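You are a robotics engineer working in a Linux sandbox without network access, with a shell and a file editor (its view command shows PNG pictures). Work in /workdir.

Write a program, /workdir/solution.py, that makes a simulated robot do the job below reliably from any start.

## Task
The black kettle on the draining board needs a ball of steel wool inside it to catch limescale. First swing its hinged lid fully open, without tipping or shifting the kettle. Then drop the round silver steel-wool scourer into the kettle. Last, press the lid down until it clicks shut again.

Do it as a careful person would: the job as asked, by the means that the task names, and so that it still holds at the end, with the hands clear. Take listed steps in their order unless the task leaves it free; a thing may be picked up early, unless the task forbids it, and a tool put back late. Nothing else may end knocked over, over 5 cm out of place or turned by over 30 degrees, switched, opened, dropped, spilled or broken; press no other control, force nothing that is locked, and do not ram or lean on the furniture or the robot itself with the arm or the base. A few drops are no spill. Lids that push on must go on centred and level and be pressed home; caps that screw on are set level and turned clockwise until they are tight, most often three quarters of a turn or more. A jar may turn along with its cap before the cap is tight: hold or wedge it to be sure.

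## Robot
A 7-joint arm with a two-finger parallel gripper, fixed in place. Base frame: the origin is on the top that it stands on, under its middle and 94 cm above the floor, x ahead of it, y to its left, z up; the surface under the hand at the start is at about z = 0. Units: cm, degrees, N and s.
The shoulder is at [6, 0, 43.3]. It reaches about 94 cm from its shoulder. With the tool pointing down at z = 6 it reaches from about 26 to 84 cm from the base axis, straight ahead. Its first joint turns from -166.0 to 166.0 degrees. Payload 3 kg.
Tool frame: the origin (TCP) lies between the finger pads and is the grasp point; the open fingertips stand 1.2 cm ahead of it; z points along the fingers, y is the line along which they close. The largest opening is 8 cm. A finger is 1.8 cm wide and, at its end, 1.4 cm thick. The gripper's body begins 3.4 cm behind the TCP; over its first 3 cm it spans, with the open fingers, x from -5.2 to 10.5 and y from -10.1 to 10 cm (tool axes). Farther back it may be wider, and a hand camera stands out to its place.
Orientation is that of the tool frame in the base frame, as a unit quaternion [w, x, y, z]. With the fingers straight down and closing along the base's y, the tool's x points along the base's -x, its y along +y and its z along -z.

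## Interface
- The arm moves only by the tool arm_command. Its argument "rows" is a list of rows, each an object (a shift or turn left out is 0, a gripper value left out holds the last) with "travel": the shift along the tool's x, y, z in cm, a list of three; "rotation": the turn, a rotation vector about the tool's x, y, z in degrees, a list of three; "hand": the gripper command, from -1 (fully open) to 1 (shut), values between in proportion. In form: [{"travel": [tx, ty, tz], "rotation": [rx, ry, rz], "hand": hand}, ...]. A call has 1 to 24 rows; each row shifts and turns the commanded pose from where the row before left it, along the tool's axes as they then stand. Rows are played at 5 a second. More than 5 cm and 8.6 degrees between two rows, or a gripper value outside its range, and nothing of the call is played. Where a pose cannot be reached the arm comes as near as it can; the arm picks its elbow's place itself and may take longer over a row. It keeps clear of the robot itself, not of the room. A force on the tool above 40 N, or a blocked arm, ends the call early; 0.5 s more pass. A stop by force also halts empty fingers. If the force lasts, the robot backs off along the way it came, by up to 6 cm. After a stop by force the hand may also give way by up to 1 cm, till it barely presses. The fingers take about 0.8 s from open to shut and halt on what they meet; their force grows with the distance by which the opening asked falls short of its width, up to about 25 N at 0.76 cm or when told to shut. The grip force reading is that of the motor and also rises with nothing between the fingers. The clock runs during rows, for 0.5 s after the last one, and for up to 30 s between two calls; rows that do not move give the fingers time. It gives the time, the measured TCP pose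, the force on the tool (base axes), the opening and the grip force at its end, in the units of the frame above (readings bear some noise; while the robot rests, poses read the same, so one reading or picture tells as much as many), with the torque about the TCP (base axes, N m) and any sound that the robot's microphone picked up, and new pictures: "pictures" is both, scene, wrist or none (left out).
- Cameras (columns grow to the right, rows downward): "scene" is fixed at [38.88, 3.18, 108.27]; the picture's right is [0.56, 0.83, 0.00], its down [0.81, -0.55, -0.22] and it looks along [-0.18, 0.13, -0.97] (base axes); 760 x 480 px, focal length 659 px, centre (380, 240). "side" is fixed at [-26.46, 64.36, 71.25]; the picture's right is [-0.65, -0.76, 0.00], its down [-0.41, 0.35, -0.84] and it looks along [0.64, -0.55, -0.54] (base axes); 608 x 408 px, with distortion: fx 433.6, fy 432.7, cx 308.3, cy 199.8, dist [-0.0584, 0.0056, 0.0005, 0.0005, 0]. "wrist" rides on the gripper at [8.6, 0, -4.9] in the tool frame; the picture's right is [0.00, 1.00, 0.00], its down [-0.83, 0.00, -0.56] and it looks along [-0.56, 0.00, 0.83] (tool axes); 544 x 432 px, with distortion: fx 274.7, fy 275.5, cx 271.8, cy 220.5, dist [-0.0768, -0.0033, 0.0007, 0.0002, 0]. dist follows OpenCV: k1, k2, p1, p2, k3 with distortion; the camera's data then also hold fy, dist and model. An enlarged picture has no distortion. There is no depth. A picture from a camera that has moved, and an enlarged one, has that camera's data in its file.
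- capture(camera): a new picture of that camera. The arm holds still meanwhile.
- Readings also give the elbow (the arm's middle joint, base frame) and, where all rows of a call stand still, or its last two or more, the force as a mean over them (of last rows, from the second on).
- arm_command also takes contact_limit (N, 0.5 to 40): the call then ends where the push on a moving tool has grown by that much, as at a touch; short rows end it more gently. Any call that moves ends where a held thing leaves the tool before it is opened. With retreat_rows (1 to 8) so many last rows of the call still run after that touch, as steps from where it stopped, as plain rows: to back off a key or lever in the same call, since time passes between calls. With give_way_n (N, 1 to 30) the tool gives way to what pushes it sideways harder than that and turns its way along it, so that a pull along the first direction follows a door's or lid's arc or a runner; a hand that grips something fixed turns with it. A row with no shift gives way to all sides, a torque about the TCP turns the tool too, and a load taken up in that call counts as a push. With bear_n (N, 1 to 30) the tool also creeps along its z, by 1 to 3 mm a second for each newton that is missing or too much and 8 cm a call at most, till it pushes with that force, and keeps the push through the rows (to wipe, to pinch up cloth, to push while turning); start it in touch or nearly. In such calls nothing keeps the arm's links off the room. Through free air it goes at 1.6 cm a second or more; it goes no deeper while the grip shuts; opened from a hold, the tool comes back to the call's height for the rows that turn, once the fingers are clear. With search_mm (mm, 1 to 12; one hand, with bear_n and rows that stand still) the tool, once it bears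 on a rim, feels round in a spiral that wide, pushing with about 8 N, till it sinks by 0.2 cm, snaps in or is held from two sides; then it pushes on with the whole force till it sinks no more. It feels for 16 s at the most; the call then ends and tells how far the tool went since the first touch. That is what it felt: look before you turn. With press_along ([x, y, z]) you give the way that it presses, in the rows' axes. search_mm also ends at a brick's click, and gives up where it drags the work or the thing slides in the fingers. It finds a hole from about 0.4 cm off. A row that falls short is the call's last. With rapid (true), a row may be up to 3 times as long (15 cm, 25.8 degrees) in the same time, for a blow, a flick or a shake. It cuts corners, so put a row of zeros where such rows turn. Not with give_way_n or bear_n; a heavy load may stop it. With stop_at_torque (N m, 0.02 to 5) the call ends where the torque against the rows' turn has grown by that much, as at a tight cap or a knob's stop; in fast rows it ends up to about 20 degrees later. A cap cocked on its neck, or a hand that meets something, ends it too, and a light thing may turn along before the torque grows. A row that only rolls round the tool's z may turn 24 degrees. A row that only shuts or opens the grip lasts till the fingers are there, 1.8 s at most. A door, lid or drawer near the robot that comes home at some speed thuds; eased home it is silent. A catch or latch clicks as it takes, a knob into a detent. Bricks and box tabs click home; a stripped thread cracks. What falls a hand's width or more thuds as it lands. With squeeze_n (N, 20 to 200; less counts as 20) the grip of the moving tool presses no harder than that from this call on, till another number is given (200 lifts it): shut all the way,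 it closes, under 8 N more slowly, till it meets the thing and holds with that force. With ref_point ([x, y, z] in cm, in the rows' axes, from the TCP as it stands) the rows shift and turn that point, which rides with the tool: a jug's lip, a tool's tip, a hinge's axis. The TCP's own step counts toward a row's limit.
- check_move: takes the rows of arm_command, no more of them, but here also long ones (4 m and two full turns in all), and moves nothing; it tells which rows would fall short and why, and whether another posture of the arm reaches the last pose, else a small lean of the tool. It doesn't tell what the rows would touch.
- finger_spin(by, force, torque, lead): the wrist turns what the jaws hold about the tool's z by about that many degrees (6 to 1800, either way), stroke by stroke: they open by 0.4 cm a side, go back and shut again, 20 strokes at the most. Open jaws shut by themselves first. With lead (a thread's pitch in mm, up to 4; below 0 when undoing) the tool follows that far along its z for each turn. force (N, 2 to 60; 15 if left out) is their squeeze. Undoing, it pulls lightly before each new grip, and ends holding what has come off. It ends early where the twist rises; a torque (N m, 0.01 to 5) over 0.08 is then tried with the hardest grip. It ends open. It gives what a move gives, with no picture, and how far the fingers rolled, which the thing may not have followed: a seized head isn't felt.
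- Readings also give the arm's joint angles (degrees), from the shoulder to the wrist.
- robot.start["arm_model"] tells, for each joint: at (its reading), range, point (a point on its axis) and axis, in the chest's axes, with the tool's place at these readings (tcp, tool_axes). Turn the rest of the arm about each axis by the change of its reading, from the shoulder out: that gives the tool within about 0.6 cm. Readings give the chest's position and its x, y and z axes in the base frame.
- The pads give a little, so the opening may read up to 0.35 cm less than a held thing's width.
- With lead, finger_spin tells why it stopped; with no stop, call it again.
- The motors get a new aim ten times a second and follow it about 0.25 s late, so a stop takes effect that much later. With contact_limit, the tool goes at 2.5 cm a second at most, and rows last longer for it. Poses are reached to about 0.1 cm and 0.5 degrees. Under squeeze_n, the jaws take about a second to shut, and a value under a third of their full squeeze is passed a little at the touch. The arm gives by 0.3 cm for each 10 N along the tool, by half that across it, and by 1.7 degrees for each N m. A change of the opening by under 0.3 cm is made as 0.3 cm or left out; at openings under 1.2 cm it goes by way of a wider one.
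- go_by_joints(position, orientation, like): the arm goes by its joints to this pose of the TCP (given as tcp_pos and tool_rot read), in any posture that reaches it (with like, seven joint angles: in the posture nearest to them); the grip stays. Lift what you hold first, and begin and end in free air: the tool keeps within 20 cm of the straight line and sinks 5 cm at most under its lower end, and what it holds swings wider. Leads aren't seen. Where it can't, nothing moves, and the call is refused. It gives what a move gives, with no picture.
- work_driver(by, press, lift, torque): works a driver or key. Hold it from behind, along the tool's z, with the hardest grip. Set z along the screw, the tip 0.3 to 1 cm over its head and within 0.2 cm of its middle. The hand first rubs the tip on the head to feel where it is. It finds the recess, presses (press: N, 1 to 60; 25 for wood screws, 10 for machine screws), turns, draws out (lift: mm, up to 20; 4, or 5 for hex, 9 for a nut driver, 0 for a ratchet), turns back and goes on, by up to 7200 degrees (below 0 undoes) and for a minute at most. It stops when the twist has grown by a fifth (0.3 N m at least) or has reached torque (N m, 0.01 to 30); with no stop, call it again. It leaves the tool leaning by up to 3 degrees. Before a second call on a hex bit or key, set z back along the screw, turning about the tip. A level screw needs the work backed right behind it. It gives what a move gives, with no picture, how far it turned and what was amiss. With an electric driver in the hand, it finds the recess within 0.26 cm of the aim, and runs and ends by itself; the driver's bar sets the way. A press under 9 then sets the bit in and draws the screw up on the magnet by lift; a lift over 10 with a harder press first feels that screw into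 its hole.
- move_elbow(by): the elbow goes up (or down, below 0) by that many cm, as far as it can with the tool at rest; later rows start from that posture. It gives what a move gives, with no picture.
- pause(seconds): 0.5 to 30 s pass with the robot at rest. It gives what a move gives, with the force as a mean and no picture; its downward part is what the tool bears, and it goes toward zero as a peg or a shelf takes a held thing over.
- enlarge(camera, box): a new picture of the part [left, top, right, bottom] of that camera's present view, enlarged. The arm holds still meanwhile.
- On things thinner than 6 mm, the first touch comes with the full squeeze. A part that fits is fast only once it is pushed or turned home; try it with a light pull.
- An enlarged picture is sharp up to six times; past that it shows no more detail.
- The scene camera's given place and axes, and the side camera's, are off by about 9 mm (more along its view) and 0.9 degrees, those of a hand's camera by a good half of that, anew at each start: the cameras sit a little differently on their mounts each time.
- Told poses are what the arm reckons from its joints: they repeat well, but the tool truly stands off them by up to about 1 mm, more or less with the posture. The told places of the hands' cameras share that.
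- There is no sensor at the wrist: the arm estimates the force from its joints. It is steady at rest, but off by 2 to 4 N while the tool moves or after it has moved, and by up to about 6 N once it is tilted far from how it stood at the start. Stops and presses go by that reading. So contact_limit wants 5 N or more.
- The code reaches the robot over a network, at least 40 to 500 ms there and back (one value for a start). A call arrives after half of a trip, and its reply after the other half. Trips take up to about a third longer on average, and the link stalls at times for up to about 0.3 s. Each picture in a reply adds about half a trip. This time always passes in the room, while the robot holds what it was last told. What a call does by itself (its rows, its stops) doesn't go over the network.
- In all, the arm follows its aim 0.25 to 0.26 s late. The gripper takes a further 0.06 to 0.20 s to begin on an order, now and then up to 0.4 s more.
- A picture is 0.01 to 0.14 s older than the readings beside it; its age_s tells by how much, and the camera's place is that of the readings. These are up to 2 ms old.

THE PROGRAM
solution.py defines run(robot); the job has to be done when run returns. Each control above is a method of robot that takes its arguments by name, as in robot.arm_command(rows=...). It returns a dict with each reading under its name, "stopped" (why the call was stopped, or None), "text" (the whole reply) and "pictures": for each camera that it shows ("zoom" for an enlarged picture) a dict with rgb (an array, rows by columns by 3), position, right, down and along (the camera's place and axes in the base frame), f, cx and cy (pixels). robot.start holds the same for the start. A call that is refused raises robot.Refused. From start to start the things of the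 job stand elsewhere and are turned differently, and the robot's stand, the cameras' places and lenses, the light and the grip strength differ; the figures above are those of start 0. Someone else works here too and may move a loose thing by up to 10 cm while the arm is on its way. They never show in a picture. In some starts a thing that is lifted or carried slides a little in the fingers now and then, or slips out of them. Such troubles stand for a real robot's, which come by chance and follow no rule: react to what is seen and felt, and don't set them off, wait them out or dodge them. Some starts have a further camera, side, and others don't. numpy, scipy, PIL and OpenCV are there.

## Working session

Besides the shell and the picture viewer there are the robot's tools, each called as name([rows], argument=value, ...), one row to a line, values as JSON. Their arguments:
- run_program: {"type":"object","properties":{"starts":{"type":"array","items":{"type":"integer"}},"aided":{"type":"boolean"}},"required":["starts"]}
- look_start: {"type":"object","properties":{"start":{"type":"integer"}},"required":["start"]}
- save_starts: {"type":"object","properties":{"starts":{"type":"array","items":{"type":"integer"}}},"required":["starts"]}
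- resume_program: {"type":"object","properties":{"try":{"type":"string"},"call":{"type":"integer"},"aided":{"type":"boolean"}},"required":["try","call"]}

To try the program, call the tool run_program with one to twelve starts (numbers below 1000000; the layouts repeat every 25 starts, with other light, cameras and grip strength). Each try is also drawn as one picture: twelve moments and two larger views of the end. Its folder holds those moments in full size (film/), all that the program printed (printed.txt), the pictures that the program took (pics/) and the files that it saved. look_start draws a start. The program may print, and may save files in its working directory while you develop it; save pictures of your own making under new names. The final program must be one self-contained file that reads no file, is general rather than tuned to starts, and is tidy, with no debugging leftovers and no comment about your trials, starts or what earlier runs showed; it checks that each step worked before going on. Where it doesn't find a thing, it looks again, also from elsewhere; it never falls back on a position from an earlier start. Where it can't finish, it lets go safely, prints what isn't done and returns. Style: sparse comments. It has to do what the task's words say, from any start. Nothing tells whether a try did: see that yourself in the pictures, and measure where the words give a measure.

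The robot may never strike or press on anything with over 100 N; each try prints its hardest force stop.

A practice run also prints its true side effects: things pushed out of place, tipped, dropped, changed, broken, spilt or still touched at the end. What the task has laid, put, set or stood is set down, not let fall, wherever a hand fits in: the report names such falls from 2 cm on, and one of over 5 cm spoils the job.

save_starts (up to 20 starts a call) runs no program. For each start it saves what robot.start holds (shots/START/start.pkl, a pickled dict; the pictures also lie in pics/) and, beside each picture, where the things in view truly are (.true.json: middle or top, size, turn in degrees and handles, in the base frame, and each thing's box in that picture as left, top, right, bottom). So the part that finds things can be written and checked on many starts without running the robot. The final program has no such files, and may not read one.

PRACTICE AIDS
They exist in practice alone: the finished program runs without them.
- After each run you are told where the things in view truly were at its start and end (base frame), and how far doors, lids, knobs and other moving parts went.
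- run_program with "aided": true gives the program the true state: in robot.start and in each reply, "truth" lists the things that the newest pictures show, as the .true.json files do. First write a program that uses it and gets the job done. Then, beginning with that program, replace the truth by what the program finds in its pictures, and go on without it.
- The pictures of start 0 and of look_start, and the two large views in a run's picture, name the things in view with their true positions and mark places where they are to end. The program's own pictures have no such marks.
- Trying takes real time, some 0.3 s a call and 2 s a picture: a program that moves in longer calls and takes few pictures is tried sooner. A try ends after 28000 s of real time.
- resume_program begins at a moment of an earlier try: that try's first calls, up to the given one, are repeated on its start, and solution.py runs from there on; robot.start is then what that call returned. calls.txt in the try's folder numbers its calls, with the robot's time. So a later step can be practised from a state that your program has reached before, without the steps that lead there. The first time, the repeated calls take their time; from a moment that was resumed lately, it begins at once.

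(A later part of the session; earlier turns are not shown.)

```bash
cd /workdir; cat src/k_sight.py src/j_moves.py
```

```text
# ---------------------------------------------------------------- keeping track of the scene

class Sight:
    """Finds the wall and the things on the top, and keeps the room's model up to date."""
    SPACE_BESIDE = {"kettle": 20, "scourer": 20, "bottle": 8}

    def __init__(self, arm, room):
        self.arm, self.room = arm, room
        pictures = arm.robot.start["pictures"]
        self.fixed_cameras = [camera for camera in pictures if camera != "wrist"]
        self.views = [arm.view_of(camera, picture) for camera, picture in pictures.items()]
        self.start_body = arm.kinematics.body(arm.joints[None], arm.opening)
        self.things, self.wall_signs = {}, []
        self.calibrated, self.sweeps = False, 0
        self.good_fit = 0.6                       # share of the kettle's outline that has to lie on edges

    def look(self, camera="wrist"):
        self.views.append(self.arm.look(camera))
        return self.views[-1]

    def look_at(self, target, distance, slant, earlier=()):
        view = self.arm.look_at(target, distance, slant, earlier)
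        if view is not None:
            self.views.append(view)
        return view

    def look_afresh(self):
        self.views = []
        for camera in self.fixed_cameras + ["wrist"]:
            self.look(camera)

    def look_elsewhere(self):
        self.sweeps += 1
        base = self.arm.kinematics.shoulder * [1, 1, 0]
        middle = np.mean([*self.things.values(), self.start_body[0][0, 0]], 0)
        direction = bearing(middle - base) + (0, 35, -35, 70, -70, 105, -105)[self.sweeps % 7]
        self.look_at(base + 42 * heading(direction), 45, 25)
        self.look(self.fixed_cameras[0])

    def first_look(self):
        """Draws the hand in and up, within the space that the arm already takes, for views that show the wall's depth."""
        arm, (position, axes) = self.arm, self.arm.pose
        out = (position - arm.kinematics.shoulder) * [1, 1, 0]
        self.room.walls = [(normal, self.extent(normal) + 2) for normal in heading(np.arange(0, 360, 15))]
        least = np.minimum(arm.planner.all_gaps(arm.joints, arm.opening) - 0.5, 0)
        for rise in (4, 10):
            goals = position + rise * UP - np.outer(np.clip(np.linalg.norm(out) - 30, 0, [8, 6, 4, 2, 0]), unit(out))
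            postures = arm.kinematics.solve(np.tile(arm.joints, (len(goals), 1)), goals, axes, 5)
            for goal in goals[(arm.planner.all_gaps(postures, arm.opening) > least).all(1)][:1]:
                arm.slide([(goal, axes)], step=3)
                self.look()
        self.look(self.fixed_cameras[0])
        self.things = {"kettle": place for place, _ in self.candidates(kettle_score, 1.25, 0.6)[:1]}
        self.read_walls()

    def extent(self, normal, most_space=np.inf):
        """How far the room reaches at least in a direction, going by the arm's first posture and the things found."""
        centres, radii = self.start_body
        beside = [place @ normal + min(self.SPACE_BESIDE[name], most_space) for name, place in self.things.items()]
        return max(21.0, (centres[0] @ normal + radii).max(), *beside)

    def read_walls(self):
        views = [view for view in self.views if view.on_hand][-10:]
        normals = heading(room_yaw(views) + np.arange(0, 360, 90))
        self.wall_signs = [(normal, *find_wall(views, normal, self.extent(normal, 8))) for normal in normals]
        print("walls", [(round(float(bearing(n)), 1), round(d, 1), round(r)) for n, d, r in self.wall_signs])  # DEV
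        normal, distance, relief = max(self.wall_signs, key=lambda sign: sign[2])
        if self.calibrated and relief > 100:
            self.room.wall = normal, distance
        self.set_limits()

    def set_limits(self):
        """Where no wall is seen, the arm stays within the span of the things and of its own first posture."""
        clearest = max(relief for _, _, relief in self.wall_signs)
        self.room.walls = []
        for normal, distance, relief in self.wall_signs:
            if self.room.wall is None:
                seen = relief > max(15, 0.6 * clearest)
                self.room.walls.append((normal, distance if seen else self.extent(normal, 9) + 3))
            elif relief == clearest:
                self.room.walls.append((normal, distance))
            elif normal @ self.room.wall[0] > -0.5:
                self.room.walls.append((normal, self.extent(normal) + 3))
        print("limits", [(round(float(bearing(n))), round(float(d), 1)) for n, d in self.room.walls])  # DEV

    def candidates(self, score, cell, least, centre=None, half=84, clear_of_kettle=False):
        places = grid(self.arm.kinematics.shoulder if centre is None else centre, half, cell)
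        views, allowed = self.views[-12:], self.room.free_top(places)
        if clear_of_kettle:
            views = [view.without(*self.room.kettle.cover()) for view in views]
            allowed &= self.room.kettle.distance(places + 2 * UP) > 1.5
        return peaks(places, np.where(allowed, summed(views, places, score, 0.7), -np.inf), 7, least, 8)

    def search(self, name, candidates, examine):
        """Examines the likeliest places, and looks round when none is left."""
        dismissed = []
        for attempt in range(10):
            places = [place for place, _ in candidates()
                      if sum(np.linalg.norm(place - other) < 5 for other in dismissed) <= attempt // 6]
            print("search", name, [p.round(1) for p in places[:3]])  # DEV
            if places:
                found = examine(places[0])
                if found is not None:
                    return found
                dismissed.append(places[0])
            if not places or attempt % 2:
                self.look_elsewhere()
        raise Failure(f"the {name} was not found")

    def find_kettle(self):
        kettle = self.search("kettle", lambda: self.candidates(kettle_score, 1.25, 0.15), self.examine_kettle)
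        if self.room.wall is None:
            self.read_walls()
        for _ in range(2):
            if self.room.wall is None:
                normal = max(self.wall_signs, key=lambda sign: sign[2])[0]
                self.look_at(kettle.origin + 12 * normal + 8 * UP, 35, 45, self.views[-3:])
                self.read_walls()

    def examine_kettle(self, place):
        """Fits the kettle in several close views; the first such fit also calibrates the hand camera."""
        known, views = self.room.kettle, []
        wanted = 2 if self.calibrated else 4
        for _ in range(wanted + 4):
            view = self.look_at(place + 17 * UP, 24, 20, views[-3:]) or self.look_at(place + 10 * UP, 48, 45, views[-3:])
            if view is None:
                return None
            views.append(view)
            places = grid(place, 13, 1.0)
            near = peaks(places, summed(views[-3:], places, kettle_score, 0.0) / len(views[-3:]), 7, 0.18, 1)
            print("near", near)  # DEV
            if near:
                place = self.things["kettle"] = near[0][0]
                self.set_limits()
            elif len(views) > 1:
                return None
            if len(views) < wanted:
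                continue
            lids = (0.0,) if known is None else sorted({0.0, known.lid, OPEN})
            trials = [Kettle(*place[:2], yaw, lid) for yaw in range(0, 360, 8) for lid in lids]
            for trial in match_kettle(views[-wanted:], trials, 2.1)[:3]:
                kettle, mount, shares = fit_kettle(views[-wanted:], trial, self.arm.mount, not self.calibrated, trial.lid > 0)
                print("kettle fit", kettle.state.round(2), mount.round(2), shares.round(2), DEV.kettle_error(kettle))  # DEV
                if shares.mean() > self.good_fit and shares.min() > 0.8 * self.good_fit:
                    self.arm.mount, self.calibrated = mount, True
                    for view in self.views:
                        view.remount(mount)
                    self.room.kettle, self.things["kettle"] = kettle.with_lid(kettle.lid), kettle.origin
                    self.set_limits()
                    return kettle
            self.good_fit = max(self.good_fit - 0.03, 0.45)
        return None

    def kettle_in_place(self, view=None):
        """Whether the hand camera shows the kettle and its lid about as they are believed to be; refines its place."""
        known = self.room.kettle
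        kettle, _, shares = fit_kettle([view or self.look()], known, self.arm.mount, False, known.lid > AJAR, (5, 3, 2.5))
        print("in place", (kettle.state - known.state).round(2), shares.round(2), DEV.kettle_error(kettle))  # DEV
        if shares[0] < 0.75 * self.good_fit or (abs(kettle.state - known.state) > [0.5, 0.5, 4, 3]).any():
            return False
        self.room.kettle = kettle.with_lid(known.lid)
        return True

    def find_scourer(self):
        scourer = self.search("scourer", lambda: self.candidates(scourer_score, 0.75, 0.2, clear_of_kettle=True),
                              self.examine_scourer)
        self.find_bottle(scourer)
        return scourer

    def find_bottle(self, scourer):
        bottles = self.candidates(bottle_score, 1.0, 0.25, scourer, 36, clear_of_kettle=True)
        print("bottles", [(p.round(1), round(s, 2)) for p, s in bottles], DEV.truth("washing-up liquid bottle"))  # DEV
        if bottles and bottles[0][1] > 0.8:
            self.things["bottle"] = bottles[0][0]
            self.set_limits()
        apart = [(place, score) for place, score in bottles if np.linalg.norm((place - scourer)[:2]) > 6]
        self.room.bottles = [place for place, score in apart[:2] if score > 0.6 * apart[0][1]]

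    def spot_scourer(self, views, guess, half):
        """The scourer's middle within `half` of a guess, or None."""
        views = [view.without(*self.room.kettle.cover()) for view in views]
        centre, match, texture = fit_scourer(views, guess, half)
        print("scourer", centre.round(2), round(match, 2), round(texture, 3), DEV.truth("steel scourer"))  # DEV
        return centre if match > 0.25 and texture > 0.05 else None

    def examine_scourer(self, place):
        """Confirms the scourer from two sides, which also tells that it lies on the top and not in the sink."""
        centre, tried, showing = place + SCOURER_HEIGHT * UP, [], []
        for attempt in range(5):
            self.find_bottle(centre)
            view = (self.look_at(centre, 30, 18, tried) or self.look_at(centre, 45, 45, tried)
                    or self.look_at(centre, 56, 53, tried))
            if view is None:
                break
            tried.append(view)
            spot = self.spot_scourer([view], centre, 3)
            if spot is None:
                spot = self.spot_scourer([view], centre, 12)
            if spot is not None:
                showing = (showing if np.linalg.norm(spot - centre) < 1.5 else []) + [view]
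                centre = self.things["scourer"] = spot
                self.set_limits()
                if len(showing) == 2:
                    return self.spot_scourer(showing, centre, 1.5)
            elif attempt and not showing:
                break
        return None

    def look_inside(self):
        """Looks down through the mouth. Whether the scourer is in there, or None if the kettle isn't as expected."""
        view = self.look_at(self.room.kettle.place([-1, 0, 10]), 32, 0)
        if view is None or not self.kettle_in_place(view):
            return None
        kettle = self.room.kettle
        centre, match, texture = fit_scourer([view], kettle.place([0, 0, 6.5]), 2.5)
        print("inside", ((centre - kettle.origin) @ kettle.axes).round(1), round(match, 2), round(texture, 3), DEV.truth("steel scourer"))  # DEV
        return match > 0.1 and texture > 0.035


# ---------------------------------------------------------------- the hand's paths

KNOB_WIDTH, KNOB_TOP, KNOB_OPENING, KNOB_APPROACH = 2.25, 22.7, 4.6, 7.5
SCOURER_LOAD = 4.2


def about(axis, angle):
    return turn(np.multiply.outer(angle, np.eye(3)[axis]))


def scaled(amount, vector):
    return np.asarray(amount)[..., None] * vector


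def backed(pose, distance, upward=0.0):
    """The pose drawn back along the fingers, or by the share `upward` straight up."""
    position, axes = pose
    return position + distance * (scaled(upward, UP) - scaled(1 - upward, axes[..., 2])), axes


def knob_pose(kettle, angle, twist, shut, opened):
    """The tool on the knob at a lid angle. The knob swivels between the pads as the lid swings.

    `twist` turns the fingers off the hinge's line; `shut` and `opened` pitch them against the lid at its two ends.
    """
    axes = kettle.axes @ about(1, angle) @ about(2, twist) @ about(1, shut + (opened - shut) * angle / OPEN) @ tool_axes(0.0)
    return backed((kettle.knob(angle) - 0.06 * angle / OPEN * UP, axes), 0.3)


def swing_path(kettle, angles, twist, shut, opened, upward_first, upward_last):
    """Down to the knob, along with it through the lid's angles, and away."""
    poses = [knob_pose(kettle, angle, twist, shut, opened) for angle in angles]
    return [backed(poses[0], KNOB_APPROACH, upward_first), *poses, backed(poses[-1], KNOB_APPROACH, upward_last)]


def plan_swing(planner, joints, first, last):
    kettle, angles = planner.room.kettle, np.linspace(first, last, 5)

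    def paths_of(twist, shut, opened, *upward):
        poses = swing_path(kettle, angles, twist, shut, opened, *upward)
        off_hinge = np.degrees(np.arcsin(abs(np.sin(np.radians(twist)))))
        swivel = opened * np.sign(np.cos(np.radians(twist)))
        return poses, (off_hinge / 25) ** 2 + (shut / 20) ** 2 + ((swivel + 55) / 25) ** 2

    ranges = [(-90, 270), (-55, 55), (-100, 100), (0, 1), (0, 1)]
    return planner.best_paths(joints, ranges, paths_of, KNOB_OPENING, "lid", lids=np.r_[first, angles, last])


def press_path(kettle, yaw, pitch, roll):
    """From above to where the shut fingertips stand on the knob of the shut lid."""
    axes = tool_axes(yaw) @ about(1, pitch) @ about(0, roll)
    touch = backed((kettle.place([KNOB[0], 0, KNOB_TOP]), axes), 1.2)
    return [backed(touch, 8, 1.0), touch]


def plan_press(planner, joints):
    def paths_of(yaw, pitch, roll):
        return press_path(planner.room.kettle, yaw, pitch, roll), (pitch / 10) ** 2 + (roll / 8) ** 2

    return planner.best_paths(joints, [(-180, 180), (-25, 25), (-20, 20)], paths_of, 0.0, "lid")


def pick_path(scourer, yaw, pitch, roll, aside, height, x, y, top_pitch, top_roll):
    """From above everything to just over the scourer, and on till the fingers stand round it."""
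    def axes(share):
        return tool_axes(yaw) @ about(1, pitch + share * top_pitch) @ about(0, roll + share * top_roll)

    grasp = scourer + scaled(aside, heading(yaw)) + scaled(0.2 + 0.05 * abs(roll), UP), axes(0)
    near = backed(grasp, 5.5)[0]
    top = near * [1, 1, 0] + np.stack([x, y, height], -1)
    return [(near + share * (top - near), axes(share)) for share in (1, 0.75, 0.5, 0.25, 0)] + [grasp]


def plan_pick(planner, joints, scourer):
    def paths_of(*values):
        usual = np.array([0, 0, 0, 0, 30, 0, 0, 0, 0])
        tolerance = np.array([np.inf, 18, 6, 0.5, 8, 10, 10, 15, 15])
        return pick_path(scourer, *values), (((np.transpose(values) - usual) / tolerance) ** 2).sum(1)

    ranges = [(-180, 180), (-45, 45), (-14, 14), (-0.9, 0.9), (30, 38), (-12, 12), (-12, 12), (-25, 25), (-25, 25)]
    return planner.best_paths(joints, ranges, paths_of, 8.0, "scourer", SCOURER_LOAD)


def drop_path(kettle, yaw, pitch, roll, height):
    """From above the open lid to the place over the mouth where the fingers let go."""
    axes = kettle.axes @ about(1, pitch) @ about(0, roll) @ tool_axes(yaw)
    top, release = kettle.place([-1.7, 0, 37]), kettle.place(scaled(height, UP) - [0.7, 0, 0])
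    return [(position, axes) for position in np.linspace(top + 0 * release, release, 4)]


def plan_drop(planner, joints):
    def paths_of(yaw, pitch, roll, height):
        return drop_path(planner.room.kettle, yaw, pitch, roll, height), 0.9 * height + (pitch / 25) ** 2 + (roll / 20) ** 2

    return planner.best_paths(joints, [(-180, 180), (-35, 15), (-25, 25), (22.3, 29)], paths_of, 8.0, "scourer", SCOURER_LOAD)
```

```bash
cd /workdir; cat src/i_robot.py src/h_plan.py
```

```text
# ---------------------------------------------------------------- moving and looking

class Arm:
    def __init__(self, robot, room):
        self.robot, self.reading = robot, robot.start
        self.sounds = ""
        self.load = 0.0
        self.trail = []
        self.mount = np.zeros(6)
        self.kinematics = Kinematics(robot.start)
        self.planner = Planner(self.kinematics, room)

    @property
    def pose(self):
        return pose_of(self.reading)

    @property
    def joints(self):
        return np.array(self.reading["joint angles"], float)

    @property
    def opening(self):
        return self.reading["gripper_width"]

    @property
    def force(self):
        return np.array(self.reading["contact_force"], float)

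    def note(self, reply):
        self.reading = reply
        self.sounds += str(reply.get("heard") or "")
        if reply["stopped"] or reply.get("heard"): print("  STOP/HEARD", reply["stopped"], reply.get("heard"), reply["tcp_pos"], reply["contact_force"], reply["gripper_width"])  # DEV
        if reply["stopped"]:
            self.reading = self.robot.pause(seconds=0.5)
            self.sounds += str(self.reading.get("heard") or "")
        return not reply["stopped"]

    def is_at(self, position, axes):
        return np.linalg.norm(self.pose[0] - position) < 1.0 and np.linalg.norm(turn_of(axes.T @ self.pose[1])) < 4

    def slide(self, path, step=2.0, swing=6.0, **options):
        """Takes the tool through the poses in straight lines. False if it was stopped or fell short."""
        rows, ends = rows_along(*self.pose, path, step, swing)
        for k in range(0, len(rows), 24):
            if not (self.note(self.robot.arm_command(rows=rows[k:k + 24], **options)) and self.is_at(*ends[k:k + 24][-1])):
                print("  SLIDE FAILED", self.pose[0] - ends[k:k + 24][-1][0], self.joints.round(), [k for k in self.reading if "reach" in k])  # DEV
                return False
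        return True

    def rise(self):
        position, axes = self.pose
        return position[2] > 29 or self.slide([(position + (31 - position[2]) * UP, axes)], step=0.5, contact_limit=10)

    def nudge(self, shift):
        self.note(self.robot.arm_command(rows=[{"travel": (shift @ self.pose[1] / 2).tolist()}] * 2, contact_limit=15))

    def set_fingers(self, opening):
        self.note(self.robot.arm_command(rows=[{"hand": float(np.clip(1 - opening / 4, -1, 1))}]))

    def hop(self, posture):
        """Moves the joints straight to a posture. False if the arm didn't get there."""
        position, axes, points, _ = (v[0] for v in self.kinematics.forward(posture[None]))
        orientation = np.roll(Rotation.from_matrix(axes).as_quat(), 1)
        try:
            reply = self.robot.go_by_joints(position=position.tolist(), orientation=orientation.tolist(),
                                            like=posture.tolist())
        except self.robot.Refused:
            print("  REFUSED", posture.round(), sys.exc_info()[1])  # DEV
            return False
        done = self.note(reply)
        strayed = np.linalg.norm(self.kinematics.forward(self.joints[None])[2][0] - points, axis=1).max()
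        if strayed > 1.5 or abs(self.joints - posture).max() > 15: print("  HOP OFF", round(strayed, 1), reply["joint angles"], posture.round())  # DEV
        return done and strayed < 3 and abs(self.joints - posture).max() < 30

    def travel(self, goal):
        """Goes round the obstacles to a posture. False if there is no way or the arm didn't get there."""
        stops = self.planner.route(self.joints, goal, self.opening, self.load)
        if stops is None:
            print("  NO ROUTE", self.joints.round(), goal.round())  # DEV
            return False
        for stop in stops:
            count = int(abs(stop - self.joints)[:6].max() // 60) + 1
            if not all(self.hop(posture) for posture in np.linspace(self.joints, stop, count + 1)[1:]):
                return False
        return True

    def descend(self, pose, posture):
        """Takes the tool straight to a pose, with the joints ending near `posture`, and keeps the way for climbing back."""
        (position, axes), joints = self.pose, self.joints
        shares = np.linspace(0, 1, int(abs(posture - joints).max() // 14) + 2)[1:, None]
        for step in self.kinematics.solve(joints + shares * (posture - joints), position + shares * (pose[0] - position),
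                                          axes @ turn(shares * turn_of(axes.T @ pose[1])), 4):
            self.trail.append(self.joints)
            if not self.hop(step):
                return False
        return True

    def climb(self):
        while self.trail:
            self.hop(self.trail.pop())
        if not self.rise():
            raise Failure("the hand could not be lifted")

    def view_of(self, camera, picture):
        centres, radii = self.kinematics.body(self.joints[None], self.opening)
        count = FINGERS if camera == "wrist" else len(radii)
        view = View(picture, (centres[0, :count], radii[:count]), on_hand=camera == "wrist").remount(self.mount)
        if self.load:
            position, axes = self.pose
            view.hide(position + np.outer([-2, 0, 2], axes[:, 0]), np.full(3, 2.0))
        return view

    def look(self, camera="wrist"):
        reply = self.robot.capture(camera=camera)
        DEV.shot(self, camera, reply)  # DEV
        return self.view_of(camera, reply["pictures"][camera])

    def look_at(self, target, distance, slant, earlier=()):
        for posture in self.planner.viewpoints(self.joints, target, distance, slant, self.load, earlier):
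            if self.travel(posture):
                return self.look()
        return None


# ---------------------------------------------------------------- obstacles and paths

LEAST_GAP = 1.2
JOINT_WEIGHTS = np.array([0.7, 0.7, 0.4, 0.7, 0.3, 0.3, 0.15])


def box_distance(points, low, high):
    out = np.abs(points - (np.add(low, high) / 2)) - np.subtract(high, low) / 2
    return np.linalg.norm(np.maximum(out, 0), axis=-1) + np.minimum(out.max(-1), 0)


def pillar_distance(points, centre, radius, top):
    side = np.linalg.norm(points[..., :2] - centre[:2], axis=-1) - radius
    above = points[..., 2] - top
    return np.hypot(np.maximum(side, 0), np.maximum(above, 0)) + np.minimum(np.maximum(side, above), 0)


class Room:
    """What the arm has to keep clear of. On its way it stays above everything that may stand on the top."""
    PLATE = ([-20.5, -13.0, 6.5], [15.2, 22.3, 10.2])
    POST, BASE = np.array([-17.0, 18.0]), np.array([4.0, 0.0])
    CANOPY = 23.0
    # Allowance for switches and sockets on the walls, and least gap to anything: from ample to tight.
    MARGINS = ((1.5, LEAST_GAP), (1.2, 0.9), (0.2, 0.6))

    def __init__(self):
        self.walls, self.wall, self.bottles, self.kettle = [], None, [], None
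        self.fittings, self.margin = self.MARGINS[0]

    def free_top(self, places):
        free = box_distance(places + 8 * UP, *self.PLATE) > 2
        return free if self.wall is None else free & (places @ self.wall[0] < self.wall[1] - 2)

    def clearances(self, centres, radii, work):
        """The gap between the robot's balls and each other thing, for an array of postures.

        `work` is what the fingers are about to touch: "lid", "scourer" or None.
        """
        fittings = self.fittings * np.minimum(np.interp(centres[..., 2] + radii, [24, 29], [0, 1]),
                                              np.interp(centres[..., 2] - radii, [42, 50], [1, 0.3]))
        gaps = [box_distance(centres, *self.PLATE), pillar_distance(centres, self.POST, 2.7, 200)]
        gaps += [distance - centres @ normal - fittings for normal, distance in self.walls]
        gaps += [pillar_distance(centres, bottle, BOTTLE_RADIUS, BOTTLE_HEIGHT) for bottle in self.bottles]
        if work is None:
            gaps.append(centres[..., 2] - self.CANOPY)
            if self.kettle and self.kettle.lid > AJAR:
                gaps.append(pillar_distance(centres, self.kettle.place(HINGE), 12, 30.5))
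        else:
            fingers = np.arange(len(radii)) < FINGERS
            # The kettle is known closely, so a gap to it counts double.
            to_kettle = 2 * self.kettle.distance(centres) - radii + self.margin - 0.7
            gaps += [np.where(fingers, np.inf, centres[..., 2]), np.where(fingers & (work == "lid"), np.inf, to_kettle)]
        return [(gap - radii).min(1) for gap in gaps]

    def hides(self, sight_lines):
        """Whether something stands in each of the lines of sight (point, line)."""
        gaps = [box_distance(sight_lines, *self.PLATE) - 1, pillar_distance(sight_lines, self.BASE, 11, 50)]
        gaps += [pillar_distance(sight_lines, bottle, 7, BOTTLE_HEIGHT) for bottle in self.bottles]
        if self.kettle and self.kettle.distance(sight_lines[-1, 0]) > 1:
            gaps.append(self.kettle.distance(sight_lines) - 3)
        return np.min(gaps, 0)[:-2].min(0) < 0


class Planner:
    LIMIT_MARGIN = np.array([8, 5, 8, 3, 8, 5, 9])

    def __init__(self, kinematics, room):
        self.kinematics, self.room = kinematics, room

    def polar(self, positions, axes):
        """Bearing, radius, height, wrist roll and lean: coordinates in which the arm moves evenly."""
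        out = (positions - self.kinematics.shoulder) * [1, 1, 0]
        yaw, lean = yaw_and_lean(axes)
        roll = wrap(bearing(out) - yaw + 45) - 45
        return np.c_[bearing(out), np.linalg.norm(out, axis=1), positions[:, 2], roll,
                     (lean * unit(out)).sum(1), (lean * np.cross(UP, unit(out))).sum(1)]

    def poses(self, polar):
        out = heading(polar[..., 0])
        position = self.kinematics.shoulder * [1, 1, 0] + out * polar[..., 1:2] + UP * polar[..., 2:3]
        lean = out * polar[..., 4:5] + np.cross(UP, out) * polar[..., 5:6]
        return position, tool_axes(polar[..., 0] - polar[..., 3], lean)

    def overreach(self, joints, positions):
        """Zero for postures that reach their poses and keep off the joints' limits, else by how much they don't."""
        kin = self.kinematics
        beyond = np.maximum(kin.low + self.LIMIT_MARGIN - joints, joints - kin.high + self.LIMIT_MARGIN).max(1)
        return np.maximum(beyond, 0) + 3 * np.maximum(np.linalg.norm(kin.forward(joints)[0] - positions, axis=1) - 0.2, 0)

    def postures(self, positions, axes, swivel=0.0):
        """Postures for an array of poses, and whether each is within reach.

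        `swivel` is the forearm's roll: at 0 the elbow is up, else it swings to one side.
        """
        polar = self.polar(positions, axes)
        joints = np.tile([0.0, -20, 0, 145, 0, 55, 0], (len(polar), 1))
        joints[:, 0], joints[:, 6] = polar[:, 0], polar[:, 3]
        joints = self.kinematics.solve(joints, positions, axes, 10)
        if np.any(swivel):
            for _ in range(4):
                joints[:, 4] += swivel / 4
                joints = self.kinematics.solve(joints, positions, axes, 3, held=[4])
        return joints, self.overreach(joints, positions) == 0

    def all_gaps(self, joints, opening, load=0.0, work=None):
        """The gaps to each thing and to the robot itself, along a new last axis. `load` is the radius of what is held."""
        centres, radii = self.kinematics.body(joints.reshape(-1, 7), opening)
        if load:
            centres[:, 0], radii[0] = centres[:, :FINGERS].mean(1), load
        hand = slice(FINGERS + len(HAND) + 3)
        own = pillar_distance(centres[:, hand], Room.BASE, 9.0, 36)
        for k in (-1, -2):
            own = np.minimum(own, np.linalg.norm(centres[:, hand] - centres[:, k, None], axis=-1) - radii[k] - 1.5)
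        gaps = np.stack(self.room.clearances(centres, radii, work) + [(own - radii[hand]).min(1)], -1)
        return gaps.reshape(joints.shape[:-1] + (-1,))

    def gaps(self, joints, opening, load=0.0, work=None):
        return self.all_gaps(joints, opening, load, work).min(-1)

    def route(self, joints, goal, opening, load=0.0):
        """Postures between which the joints can go straight to `goal`, or None."""
        def costs(a, b):
            gaps = self.all_gaps(np.linspace(a, b, 14, axis=1), opening, load)
            length = np.linalg.norm((b - a) * JOINT_WEIGHTS, axis=1)
            clear = (gaps.min(1) > np.minimum(LEAST_GAP, gaps[:, [0, -1]].min(1) - 0.3)).all(1)
            return np.where(clear, 8 + length * (1 + np.maximum(5 - gaps.min(2), 0) ** 2).mean(1), np.inf)

        if costs(joints[None], goal[None])[0] < 10 + 2.5 * np.linalg.norm((goal - joints) * JOINT_WEIGHTS):
            return [goal]
        first, last = self.polar(*self.kinematics.forward(np.array([joints, goal]))[:2])
        for seed in range(3):
            random, count = np.random.default_rng(seed), 500
            nodes, totals, ways = joints[None], np.zeros(1), [[]]
            for share in (0.0, 0.35, 0.65, 1.0, None):
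                if share is None:
                    layer = goal[None]
                else:
                    polar = first + share * (last - first) + random.normal(0, [12, 6, 6, 15, 10, 10], (count, 6))
                    polar[:, 3] = random.choice([first[3], last[3], 0, -180], count) + random.normal(0, 20, count)
                    layer, reached = self.postures(*self.poses(polar), random.normal(0, 10, count))
                    gaps = self.gaps(layer, opening, load)
                    detour = np.linalg.norm((layer - joints - share * (goal - joints)) * JOINT_WEIGHTS, axis=1)
                    order = np.argsort(detour * random.uniform(0.3, 1, count) + 4 * np.maximum(5 - gaps, 0) ** 2)
                    layer = layer[[k for k in order if reached[k] and gaps[k] > 1.6][:12 + 8 * seed]]
                    if not len(layer):
                        continue
                through = totals + costs(np.tile(nodes, (len(layer), 1)), np.repeat(layer, len(nodes), 0)).reshape(len(layer), -1)
                ways += [ways[k] + [node] for k, node in zip(through.argmin(1), layer)]
                nodes, totals = np.vstack([nodes, layer]), np.r_[totals, through.min(1)]
            if np.isfinite(totals[-1]):
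                return ways[-1]
        return None

    def viewpoints(self, joints, target, distance, slant, load=0.0, earlier=()):
        """Postures from which the hand camera sees `target`, the best first.

        Good ones look down at about `slant` from the vertical and differ from the `earlier` views.
        """
        random, count = np.random.default_rng(len(earlier)), 20000
        leans = random.uniform(0, 32, count)
        axes = tool_axes(random.uniform(0, 360, count), heading(random.uniform(0, 360, count)) * leans[:, None])
        right, down = random.uniform(-0.5, 0.5, count), random.uniform(-0.5, 0.0, count)
        ray = unit(CAMERA_ALONG + np.outer(right, CAMERA_RIGHT) + np.outer(down, np.cross(CAMERA_ALONG, CAMERA_RIGHT)))
        sight, far = np.einsum("nij,nj->ni", axes, ray), random.uniform(1.0, 1.5, count)
        cameras = target - sight * (distance * far)[:, None]
        off = abs(np.degrees(np.arccos(-sight[:, 2])) - slant)
        keep = np.argsort(off * random.uniform(0.05, 1, count))[:1500]
        axes, cameras = axes[keep], cameras[keep]
        postures, reached = self.postures(cameras - axes @ CAMERA_AT, axes)
        gaps = self.gaps(postures, 8.0, load)
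        score = (4 * np.minimum(gaps, 5) - 0.08 * abs(postures - joints).max(1)
                 - ((1 if slant else 3) * off + 30 * far + 10 * abs(right) + 0.2 * leans)[keep])
        if earlier:
            score += 0.3 * np.min([np.minimum(abs(wrap(bearing(axes[:, :, 1]) - bearing(v.axes[0]))), 70)
                                   + 4 * np.minimum(np.linalg.norm(cameras - v.position, axis=1), 12)
                                   for v in earlier], 0)
        score -= 40 * self.room.hides(np.linspace(cameras, np.broadcast_to(target, cameras.shape), 20))
        good = reached & (gaps > 2.2) & (postures[:, 1] > -58)
        return [postures[k] for k in np.argsort(-score) if good[k]][:8]

    def assess(self, positions, axes, swivel, opening, work, load, lids):
        """Postures, smallest gap, overreach and penalty of paths (path, step) that begin in free air."""
        kettle, last = self.room.kettle, positions.shape[1] - 1
        joints = self.postures(positions[:, 0], axes[:, 0], swivel)[0]
        postures, gaps, over = [], [], 0
        for step in range(last + 1):
            if lids is not None:
                self.room.kettle = kettle.with_lid(lids[step])
            joints = self.kinematics.solve(joints, positions[:, step], axes[:, step], 3)
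            postures.append(joints)
            over = np.maximum(over, self.overreach(joints, positions[:, step]))
            free = step == 0 or (step == last and lids is not None)
            gaps.append(self.gaps(joints, opening, load) if free else self.gaps(joints, opening, work=work))
        self.room.kettle = kettle
        lack, strain = np.maximum(4.5 - np.array(gaps), 0), abs(np.diff(postures, axis=0)).max((0, 2))
        penalty = lack.max(0) ** 2 + 0.2 * lack.mean(0) + (np.maximum(strain - 18, 0) / 10) ** 2
        return np.stack(postures, 1), np.min(gaps, 0), np.maximum(over, 0.1 * (strain - 45)), penalty

    def best_paths(self, joints, ranges, paths_of, opening, work, load=0.0, lids=None):
        """Searches a family of paths for clear ones; returns their parameters and postures, the best first.

        `paths_of` turns parameters within `ranges` into poses and a cost. `lids` is the lid's angle at each pose.
        """
        random = np.random.default_rng(0)
        low, high = np.array(ranges + [(-85, 85)], float).T
        leaders = []
        for spread in (None, 0.15, 0.1, 0.08, 0.05, 0.03, 0.02, 0.01) * 3:
            if spread:
                parents = np.repeat([entry[1] for entry in leaders], 600 // len(leaders), 0)
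                trials = np.clip(random.normal(parents, spread * (high - low)), low, high)
            elif leaders and leaders[0][3] > 1.7:
                break
            else:
                trials = random.uniform(low, high, (2000, len(low)))
            poses, costs = paths_of(*trials.T[:-1])
            positions, axes = (np.stack(np.broadcast_arrays(*part), 1) for part in zip(*poses))
            postures, gaps, over, penalty = self.assess(positions, axes, trials[:, -1], opening, work, load, lids)
            costs = (costs + penalty + 10 * (over > 0) + 5 * over + 20 * np.maximum(self.room.margin + 0.2 - gaps, 0)
                     + (postures[:, 0, 4] / 45) ** 2 + 0.004 * abs(postures[:, 0] - joints).max(1))
            pool = sorted(leaders + list(zip(costs, trials, postures, np.where(over > 0, -1, gaps))), key=lambda p: p[0])
            leaders = []
            for entry in pool:
                if all(abs((entry[1] - other[1]) / (high - low)).max() > 0.2 for other in leaders):
                    leaders.append(entry)
                    if len(leaders) == 12:
                        break
        self.leaders = leaders  # DEV
        return [(values[:-1], postures) for _, values, postures, gap in leaders if gap > self.room.margin]


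def rows_along(position, axes, path, step, swing):
    """Rows for arm_command through the poses of `path`, skipping those that lie very close, and where each ends."""
    rows, ends = [], []
    for k, (goal, goal_axes) in enumerate(path):
        shift, rotation = goal - position, turn_of(axes.T @ goal_axes)
        size = max(np.linalg.norm(shift) / step, np.linalg.norm(rotation) / swing)
        if size < 0.5 and k < len(path) - 1:
            continue
        count = max(1, int(np.ceil(size)))
        for _ in range(count):
            rows.append({"travel": (axes.T @ shift / count).tolist(), "rotation": (rotation / count).tolist()})
            position, axes = position + shift / count, axes @ turn(rotation / count)
            ends.append((position, axes))
    return rows, ends
```

```bash
cd /workdir; cat src/a_geom.py src/b_arm.py src/c_view.py src/d_wall.py
```

```text
"""Open the kettle's lid, drop the scourer in and press the lid shut.

Lengths are in cm and angles in degrees, in the robot's base frame.
"""
import contextlib
import copy
import itertools
from collections import Counter, deque

import cv2
import numpy as np
from scipy.ndimage import median_filter
from scipy.spatial.transform import Rotation

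UP = np.array([0.0, 0.0, 1.0])


class Failure(Exception):
    pass


def unit(v):
    return v / np.maximum(np.linalg.norm(v, axis=-1, keepdims=True), 1e-9)


def heading(angle):
    a = np.radians(angle)
    return np.stack([np.cos(a), np.sin(a), 0 * a], -1)


def bearing(v):
    return np.degrees(np.arctan2(v[..., 1], v[..., 0]))


def wrap(angle):
    return (angle + 180) % 360 - 180


def turn(vector):
    """Rotation matrices of rotation vectors."""
    vector = np.array(vector, float)
    matrices = Rotation.from_rotvec(vector.reshape(-1, 3), degrees=True).as_matrix()
    return matrices.reshape(vector.shape[:-1] + (3, 3))


def turn_of(matrix):
    vectors = Rotation.from_matrix(matrix.reshape(-1, 3, 3)).as_rotvec(degrees=True)
    return vectors.reshape(matrix.shape[:-2] + (3,))


def tool_axes(yaw, lean=(0, 0, 0)):
    """Fingers down, the camera looking towards `yaw`, then leant by a level rotation vector."""
    return turn(lean) @ turn(np.multiply.outer(yaw, UP)) @ np.diag([-1.0, 1.0, -1.0])


def yaw_and_lean(axes):
    back = -axes[..., 2]
    lean = unit(np.cross(UP, back)) * np.degrees(np.arccos(np.clip(back[..., 2:], -1, 1)))
    return bearing(-(turn(-lean) @ axes)[..., 0]), lean


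def pose_of(reading):
    axes = Rotation.from_quat(np.roll(reading["tool_rot"], -1)).as_matrix()
    return np.array(reading["tcp_pos"], float), axes


def balls(start, end, radius, count):
    return np.c_[np.linspace(start, end, count), np.full(count, radius)]


def grid(centre, half, cell):
    steps = np.arange(-half, half + cell / 2, cell)
    return np.stack(np.meshgrid(steps, steps, [0.0]), -1)[:, :, 0] + np.multiply(centre, [1, 1, 0])


# ---------------------------------------------------------------- the arm's shape and reach

CAMERA_AT = np.array([8.6, 0.0, -4.9])
CAMERA_RIGHT = np.array([0.0, 1.0, 0.0])
CAMERA_ALONG = unit(np.array([-0.56, 0.0, 0.83]))
HAND = np.vstack(
    [balls([x, -9.1, z], [x, 9.1, z], 1.2, 10) for x in (-2.1, 2.1) for z in (-4.6, -6.9, -9.2)]
    + [balls([-4.2, -1.1, z], [-4.2, 1.1, z], 1.3, 2) for z in (-4.8, -6.9)]
    + [balls([3, 0, -10], [8, 0, -7], 1.1, 4), balls([9.4, -0.5, -6.1], [9.4, 0.5, -6.1], 2.2, 2),
       balls([0, -5.5, -12.5], [0, 5.5, -12.5], 3.3, 2), balls([0, 0, -12], [0, 0, -25], 5.0, 5)])
FINGERS = 8


def hand_balls(positions, axes, opening):
    """Centres and radii of balls that cover the fingers and then the hand, for an array of poses."""
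    finger = [(0.7, 0.4), (0.8, -0.7), (1.4, -1.8), (1.7, -2.9)]
    own = np.vstack([[[0, side * (opening / 2 + y), z, 1.0] for side in (-1, 1) for y, z in finger], HAND])
    return positions[:, None] + own[:, :3] @ axes.transpose(0, 2, 1), own[:, 3]


class Kinematics:
    def __init__(self, start):
        model, origin = start["arm_model"], np.array(start["chest position"], float)
        self.zero = np.array(model["at"], float)
        self.low, self.high = np.array(model["range"], float).T
        self.points = np.array(model["point"]) + origin
        self.axes = unit(np.array(model["axis"], float))
        self.tcp, self.tool = pose_of(start)
        self.shoulder = self.points[0]

    def forward(self, joints):
        """Tool pose and each joint's point and axis, for an array of postures."""
        steps = turn((joints - self.zero)[:, :, None] * self.axes)
        rot, shift = np.tile(np.eye(3), (len(joints), 1, 1)), np.zeros((len(joints), 3))
        points, axes = [], []
        for k in range(7):
            points.append(rot @ self.points[k] + shift)
            axes.append(rot @ self.axes[k])
            rot = rot @ steps[:, k]
            shift = points[-1] - rot @ self.points[k]
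        return rot @ self.tcp + shift, rot @ self.tool, np.stack(points, 1), np.stack(axes, 1)

    def solve(self, joints, position, tool, rounds, held=()):
        """Nearest postures that reach the poses without moving the `held` joints."""
        for _ in range(rounds):
            at, rot, points, axes = self.forward(joints)
            error = np.c_[(position - at) / 30, np.radians(turn_of(tool @ rot.transpose(0, 2, 1)))]
            jac = np.concatenate([np.cross(axes, at[:, None] - points) / 30, axes], 2)
            jac[:, list(held)] = 0
            gram = jac.transpose(0, 2, 1) @ jac + 1e-3 * np.eye(6)
            step = np.degrees(jac @ np.linalg.solve(gram, error[:, :, None]))[:, :, 0]
            joints = joints + np.clip(step, -25, 25)
        return joints

    def body(self, joints, opening):
        """Centres and radii of balls that cover the fingers, the hand and the arm, in that order."""
        at, rot, points, axes = self.forward(joints)
        hand, radii = hand_balls(at, rot, opening)
        elbow, wrist, along, across = points[:, 3], points[:, 4], axes[:, 4], axes[:, 5]
        links = [(wrist, 5.5), (wrist + 4 * across, 5.2), (wrist + 8 * across, 5.0),
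                 (wrist + 8 * across - 7 * along, 4.0), (wrist + 7 * across - 14 * along, 4.0),
                 (wrist + 3 * across - 21 * along, 5.5), (wrist - 27 * along, 6.0),
                 (wrist - 34 * along, 6.0), (elbow + 5 * axes[:, 3], 6.5), (elbow - 5 * axes[:, 3], 6.5),
                 (points[:, 2] - 4 * axes[:, 2], 6.5), (points[:, 2] - 13 * axes[:, 2], 6.5),
                 (points[:, 2] - 22 * axes[:, 2], 6.5),
                 (points[:, 1] + 6 * axes[:, 1], 7.0), (points[:, 1] - 6 * axes[:, 1], 7.0)]
        return np.concatenate([hand, np.stack([c for c, _ in links], 1)], 1), np.r_[radii, [r for _, r in links]]


# ---------------------------------------------------------------- pictures

class View:
    """A picture without distortion, with its camera and a mask of what the robot doesn't hide."""

    def __init__(self, picture, robot_balls=None, on_hand=False):
        self.on_hand = on_hand
        u, _, vt = np.linalg.svd(np.array([picture[k] for k in ("right", "down", "along")], float))
        self.told = np.array(picture["position"], float), u @ vt
        self.position, self.axes = self.told
        self.f = picture["f"]
        self.lens = np.array([[self.f, 0, picture["cx"]], [0, picture.get("fy", self.f), picture["cy"]], [0, 0, 1]])
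        self.rgb = np.ascontiguousarray(picture["rgb"], np.uint8)
        self.mask = np.ones(self.rgb.shape[:2], np.float32)
        if picture.get("dist") is not None:
            self.rgb = cv2.undistort(self.rgb, self.lens, np.array(picture["dist"], float))
            self.mask = cv2.undistort(self.mask, self.lens, np.array(picture["dist"], float))
        self.mask[[0, 1, -2, -1]] = self.mask[:, [0, 1, -2, -1]] = 0
        self.grey = cv2.cvtColor(self.rgb, cv2.COLOR_RGB2GRAY)
        self.smooth = blur(self.grey.astype(np.float32), 0.7)
        self.log = np.log(blur(self.grey.astype(np.float32), 1.0) + 12)
        self.texture = np.sqrt(np.maximum(cv2.cornerMinEigenVal(np.log(self.smooth + 12), 7), 0))
        if robot_balls is not None:
            self.hide(*robot_balls)

    def remount(self, mount):
        """Corrects a hand camera by a shift and a turn in its own axes."""
        if self.on_hand:
            self.position, self.axes = self.told[0] + mount[:3] @ self.told[1], turn(mount[3:]) @ self.told[1]
        return self

    def project(self, points):
        local = (points - self.position) @ self.axes.T
        pixels = (local / np.maximum(local[..., 2:], 1e-3)) @ self.lens.T
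        return np.where(local[..., 2:] > 1, np.clip(pixels[..., :2], -1e4, 1e4), -1e4)

    def rays(self, pixels):
        return unit(np.c_[pixels, np.ones(len(pixels))] @ np.linalg.inv(self.lens).T @ self.axes)

    def hide(self, centres, radii):
        depths = (centres - self.position) @ self.axes[2]
        for pixel, radius, depth in zip(self.project(centres), radii, depths):
            if depth > radius + 2:
                cv2.circle(self.mask, tuple(int(v) for v in pixel), int(1.25 * self.f * radius / depth + 3), 0, -1)

    def without(self, centres, radii):
        view = copy.copy(self)
        view.mask = self.mask.copy()
        view.hide(centres, radii)
        return view

    def warp(self, image, origin, step_u, step_v, size):
        """The image on the grid origin + u * step_u + v * step_v."""
        plane = self.lens @ self.axes @ np.c_[step_u, step_v, origin - self.position]
        out = cv2.warpPerspective(image, plane, size, flags=cv2.INTER_LINEAR | cv2.WARP_INVERSE_MAP)
        depth = plane[2, 0] * np.arange(size[0]) + plane[2, 1] * np.arange(size[1])[:, None] + plane[2, 2]
        out[depth < 3] = 0
        return out


def sample(image, pixels):
    flat = pixels.reshape(-1, 2).astype(np.float32)
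    padded = np.resize(flat, (-(-len(flat) // 1024), 1024, 2))
    values = cv2.remap(image, padded, None, cv2.INTER_LINEAR)
    return values.ravel()[:len(flat)].reshape(pixels.shape[:-1])


def blur(image, sigma):
    return cv2.GaussianBlur(image, (0, 0), sigma)


def contrast(view, points, normals, step):
    """How much brighter it is outside an outline than inside, from 0 to 1, and where that can be seen."""
    inner, outer = view.project(points - step * normals), view.project(points + step * normals)
    seen = (sample(view.mask, inner) > 0.9) & (sample(view.mask, outer) > 0.9)
    return np.clip((sample(view.log, outer) - sample(view.log, inner)) / 0.6, 0, 1) * seen, seen


def edges_near(view, points, normals, reach):
    """Finds the dark-to-bright edge within `reach` pixels of each outline point."""
    pixels = view.project(points)
    outward = unit(view.project(points + 0.1 * normals) - pixels)
    offsets = np.arange(-reach - 1, reach + 1.1, 0.5)
    line = pixels[:, None] + offsets[:, None] * outward[:, None]
    profile = sample(view.smooth, line)
    slope = np.gradient(profile, axis=1)
    rise = slope / (np.minimum.accumulate(profile[:, ::-1], axis=1)[:, ::-1] + 25)
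    k = 2 + np.argmax((rise * np.exp(-0.5 * (offsets / reach) ** 2))[:, 2:-2], axis=1)
    row = np.arange(len(k))
    weights = np.maximum(slope[row[:, None], k[:, None] + np.arange(-2, 3)], 1e-6) ** 2
    offset = offsets[k] + weights @ np.arange(-1, 1.1, 0.5) / weights.sum(1)
    seen = sample(view.mask, line).min(1) > 0.9
    return pixels + offset[:, None] * outward, outward, seen & (rise[row, k] > 0.035), seen


# ---------------------------------------------------------------- walls

def room_yaw(views):
    """The direction, modulo 90 degrees, that most level lines in the pictures take."""
    angles, weights = [], []
    for view in views:
        lines = cv2.createLineSegmentDetector().detect(view.grey)[0]
        if lines is None:
            continue
        a, b = lines[:, 0, :2], lines[:, 0, 2:]
        normals = unit(np.cross(view.rays(a), view.rays(b)))
        length = np.linalg.norm(a - b, axis=1)
        good = (length > 25) & (abs(normals[:, 2]) > 0.08) & (sample(view.mask, (a + b) / 2) > 0.5)
        angles += list(bearing(normals[good]))
        weights += list((length * np.linalg.norm(normals[:, :2], axis=1))[good])
    trials = np.arange(0, 90, 0.25)
    off = (np.array(angles) - trials[:, None] + 45) % 90 - 45
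    return trials[np.argmax(np.exp(-(off / 1.5) ** 2) @ np.array(weights))]


def wall_agreement(views, images, normal, distance):
    """How well the dark lines of the views coincide on an upright plane."""
    along, cell = np.cross(UP, normal), 0.5
    grid = (normal * distance - 90 * along + 4 * UP, cell * along, cell * UP, (360, 130))
    seen = []
    for view, image in zip(views, images):
        if view.position @ normal < distance - 5:
            mask = view.warp(view.mask, *grid) > 0.99
            if mask.sum() > 1000:
                lines = blur(view.warp(image, *grid), 1.0)
                seen.append(((lines - blur(lines, 5))[::2, ::2] * mask[::2, ::2], mask[::2, ::2]))
    total = 0.0
    for (a, in_a), (b, in_b) in itertools.combinations(seen, 2):
        both = in_a & in_b
        if both.sum() > 200:
            a, b = a[both], b[both]
            total += a @ b / np.sqrt((a @ a) * (b @ b) + 1e-6) * np.sqrt(both.sum())
    return total


def dark_lines(view):
    ridge = cv2.morphologyEx(view.log, cv2.MORPH_BLACKHAT, np.ones((9, 9), np.uint8))
    return np.clip(ridge - 0.02, 0, 0.08) * (view.mask > 0.99)


def find_wall(views, normal, nearest):
    """The likeliest distance of a wall beyond `nearest`, and how clearly it shows."""
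    lines, distances = [dark_lines(view) for view in views], np.arange(-6.0, 50) + nearest
    agreement = np.array([wall_agreement(views, lines, normal, d) for d in distances])
    relief = agreement - median_filter(agreement, 15, mode="nearest")
    k = 5 + np.argmax(relief[5:-1])
    weights = np.maximum(relief[k - 1:k + 2], 1e-6) ** 2
    return weights @ distances[k - 1:k + 2] / weights.sum(), relief[k]
```

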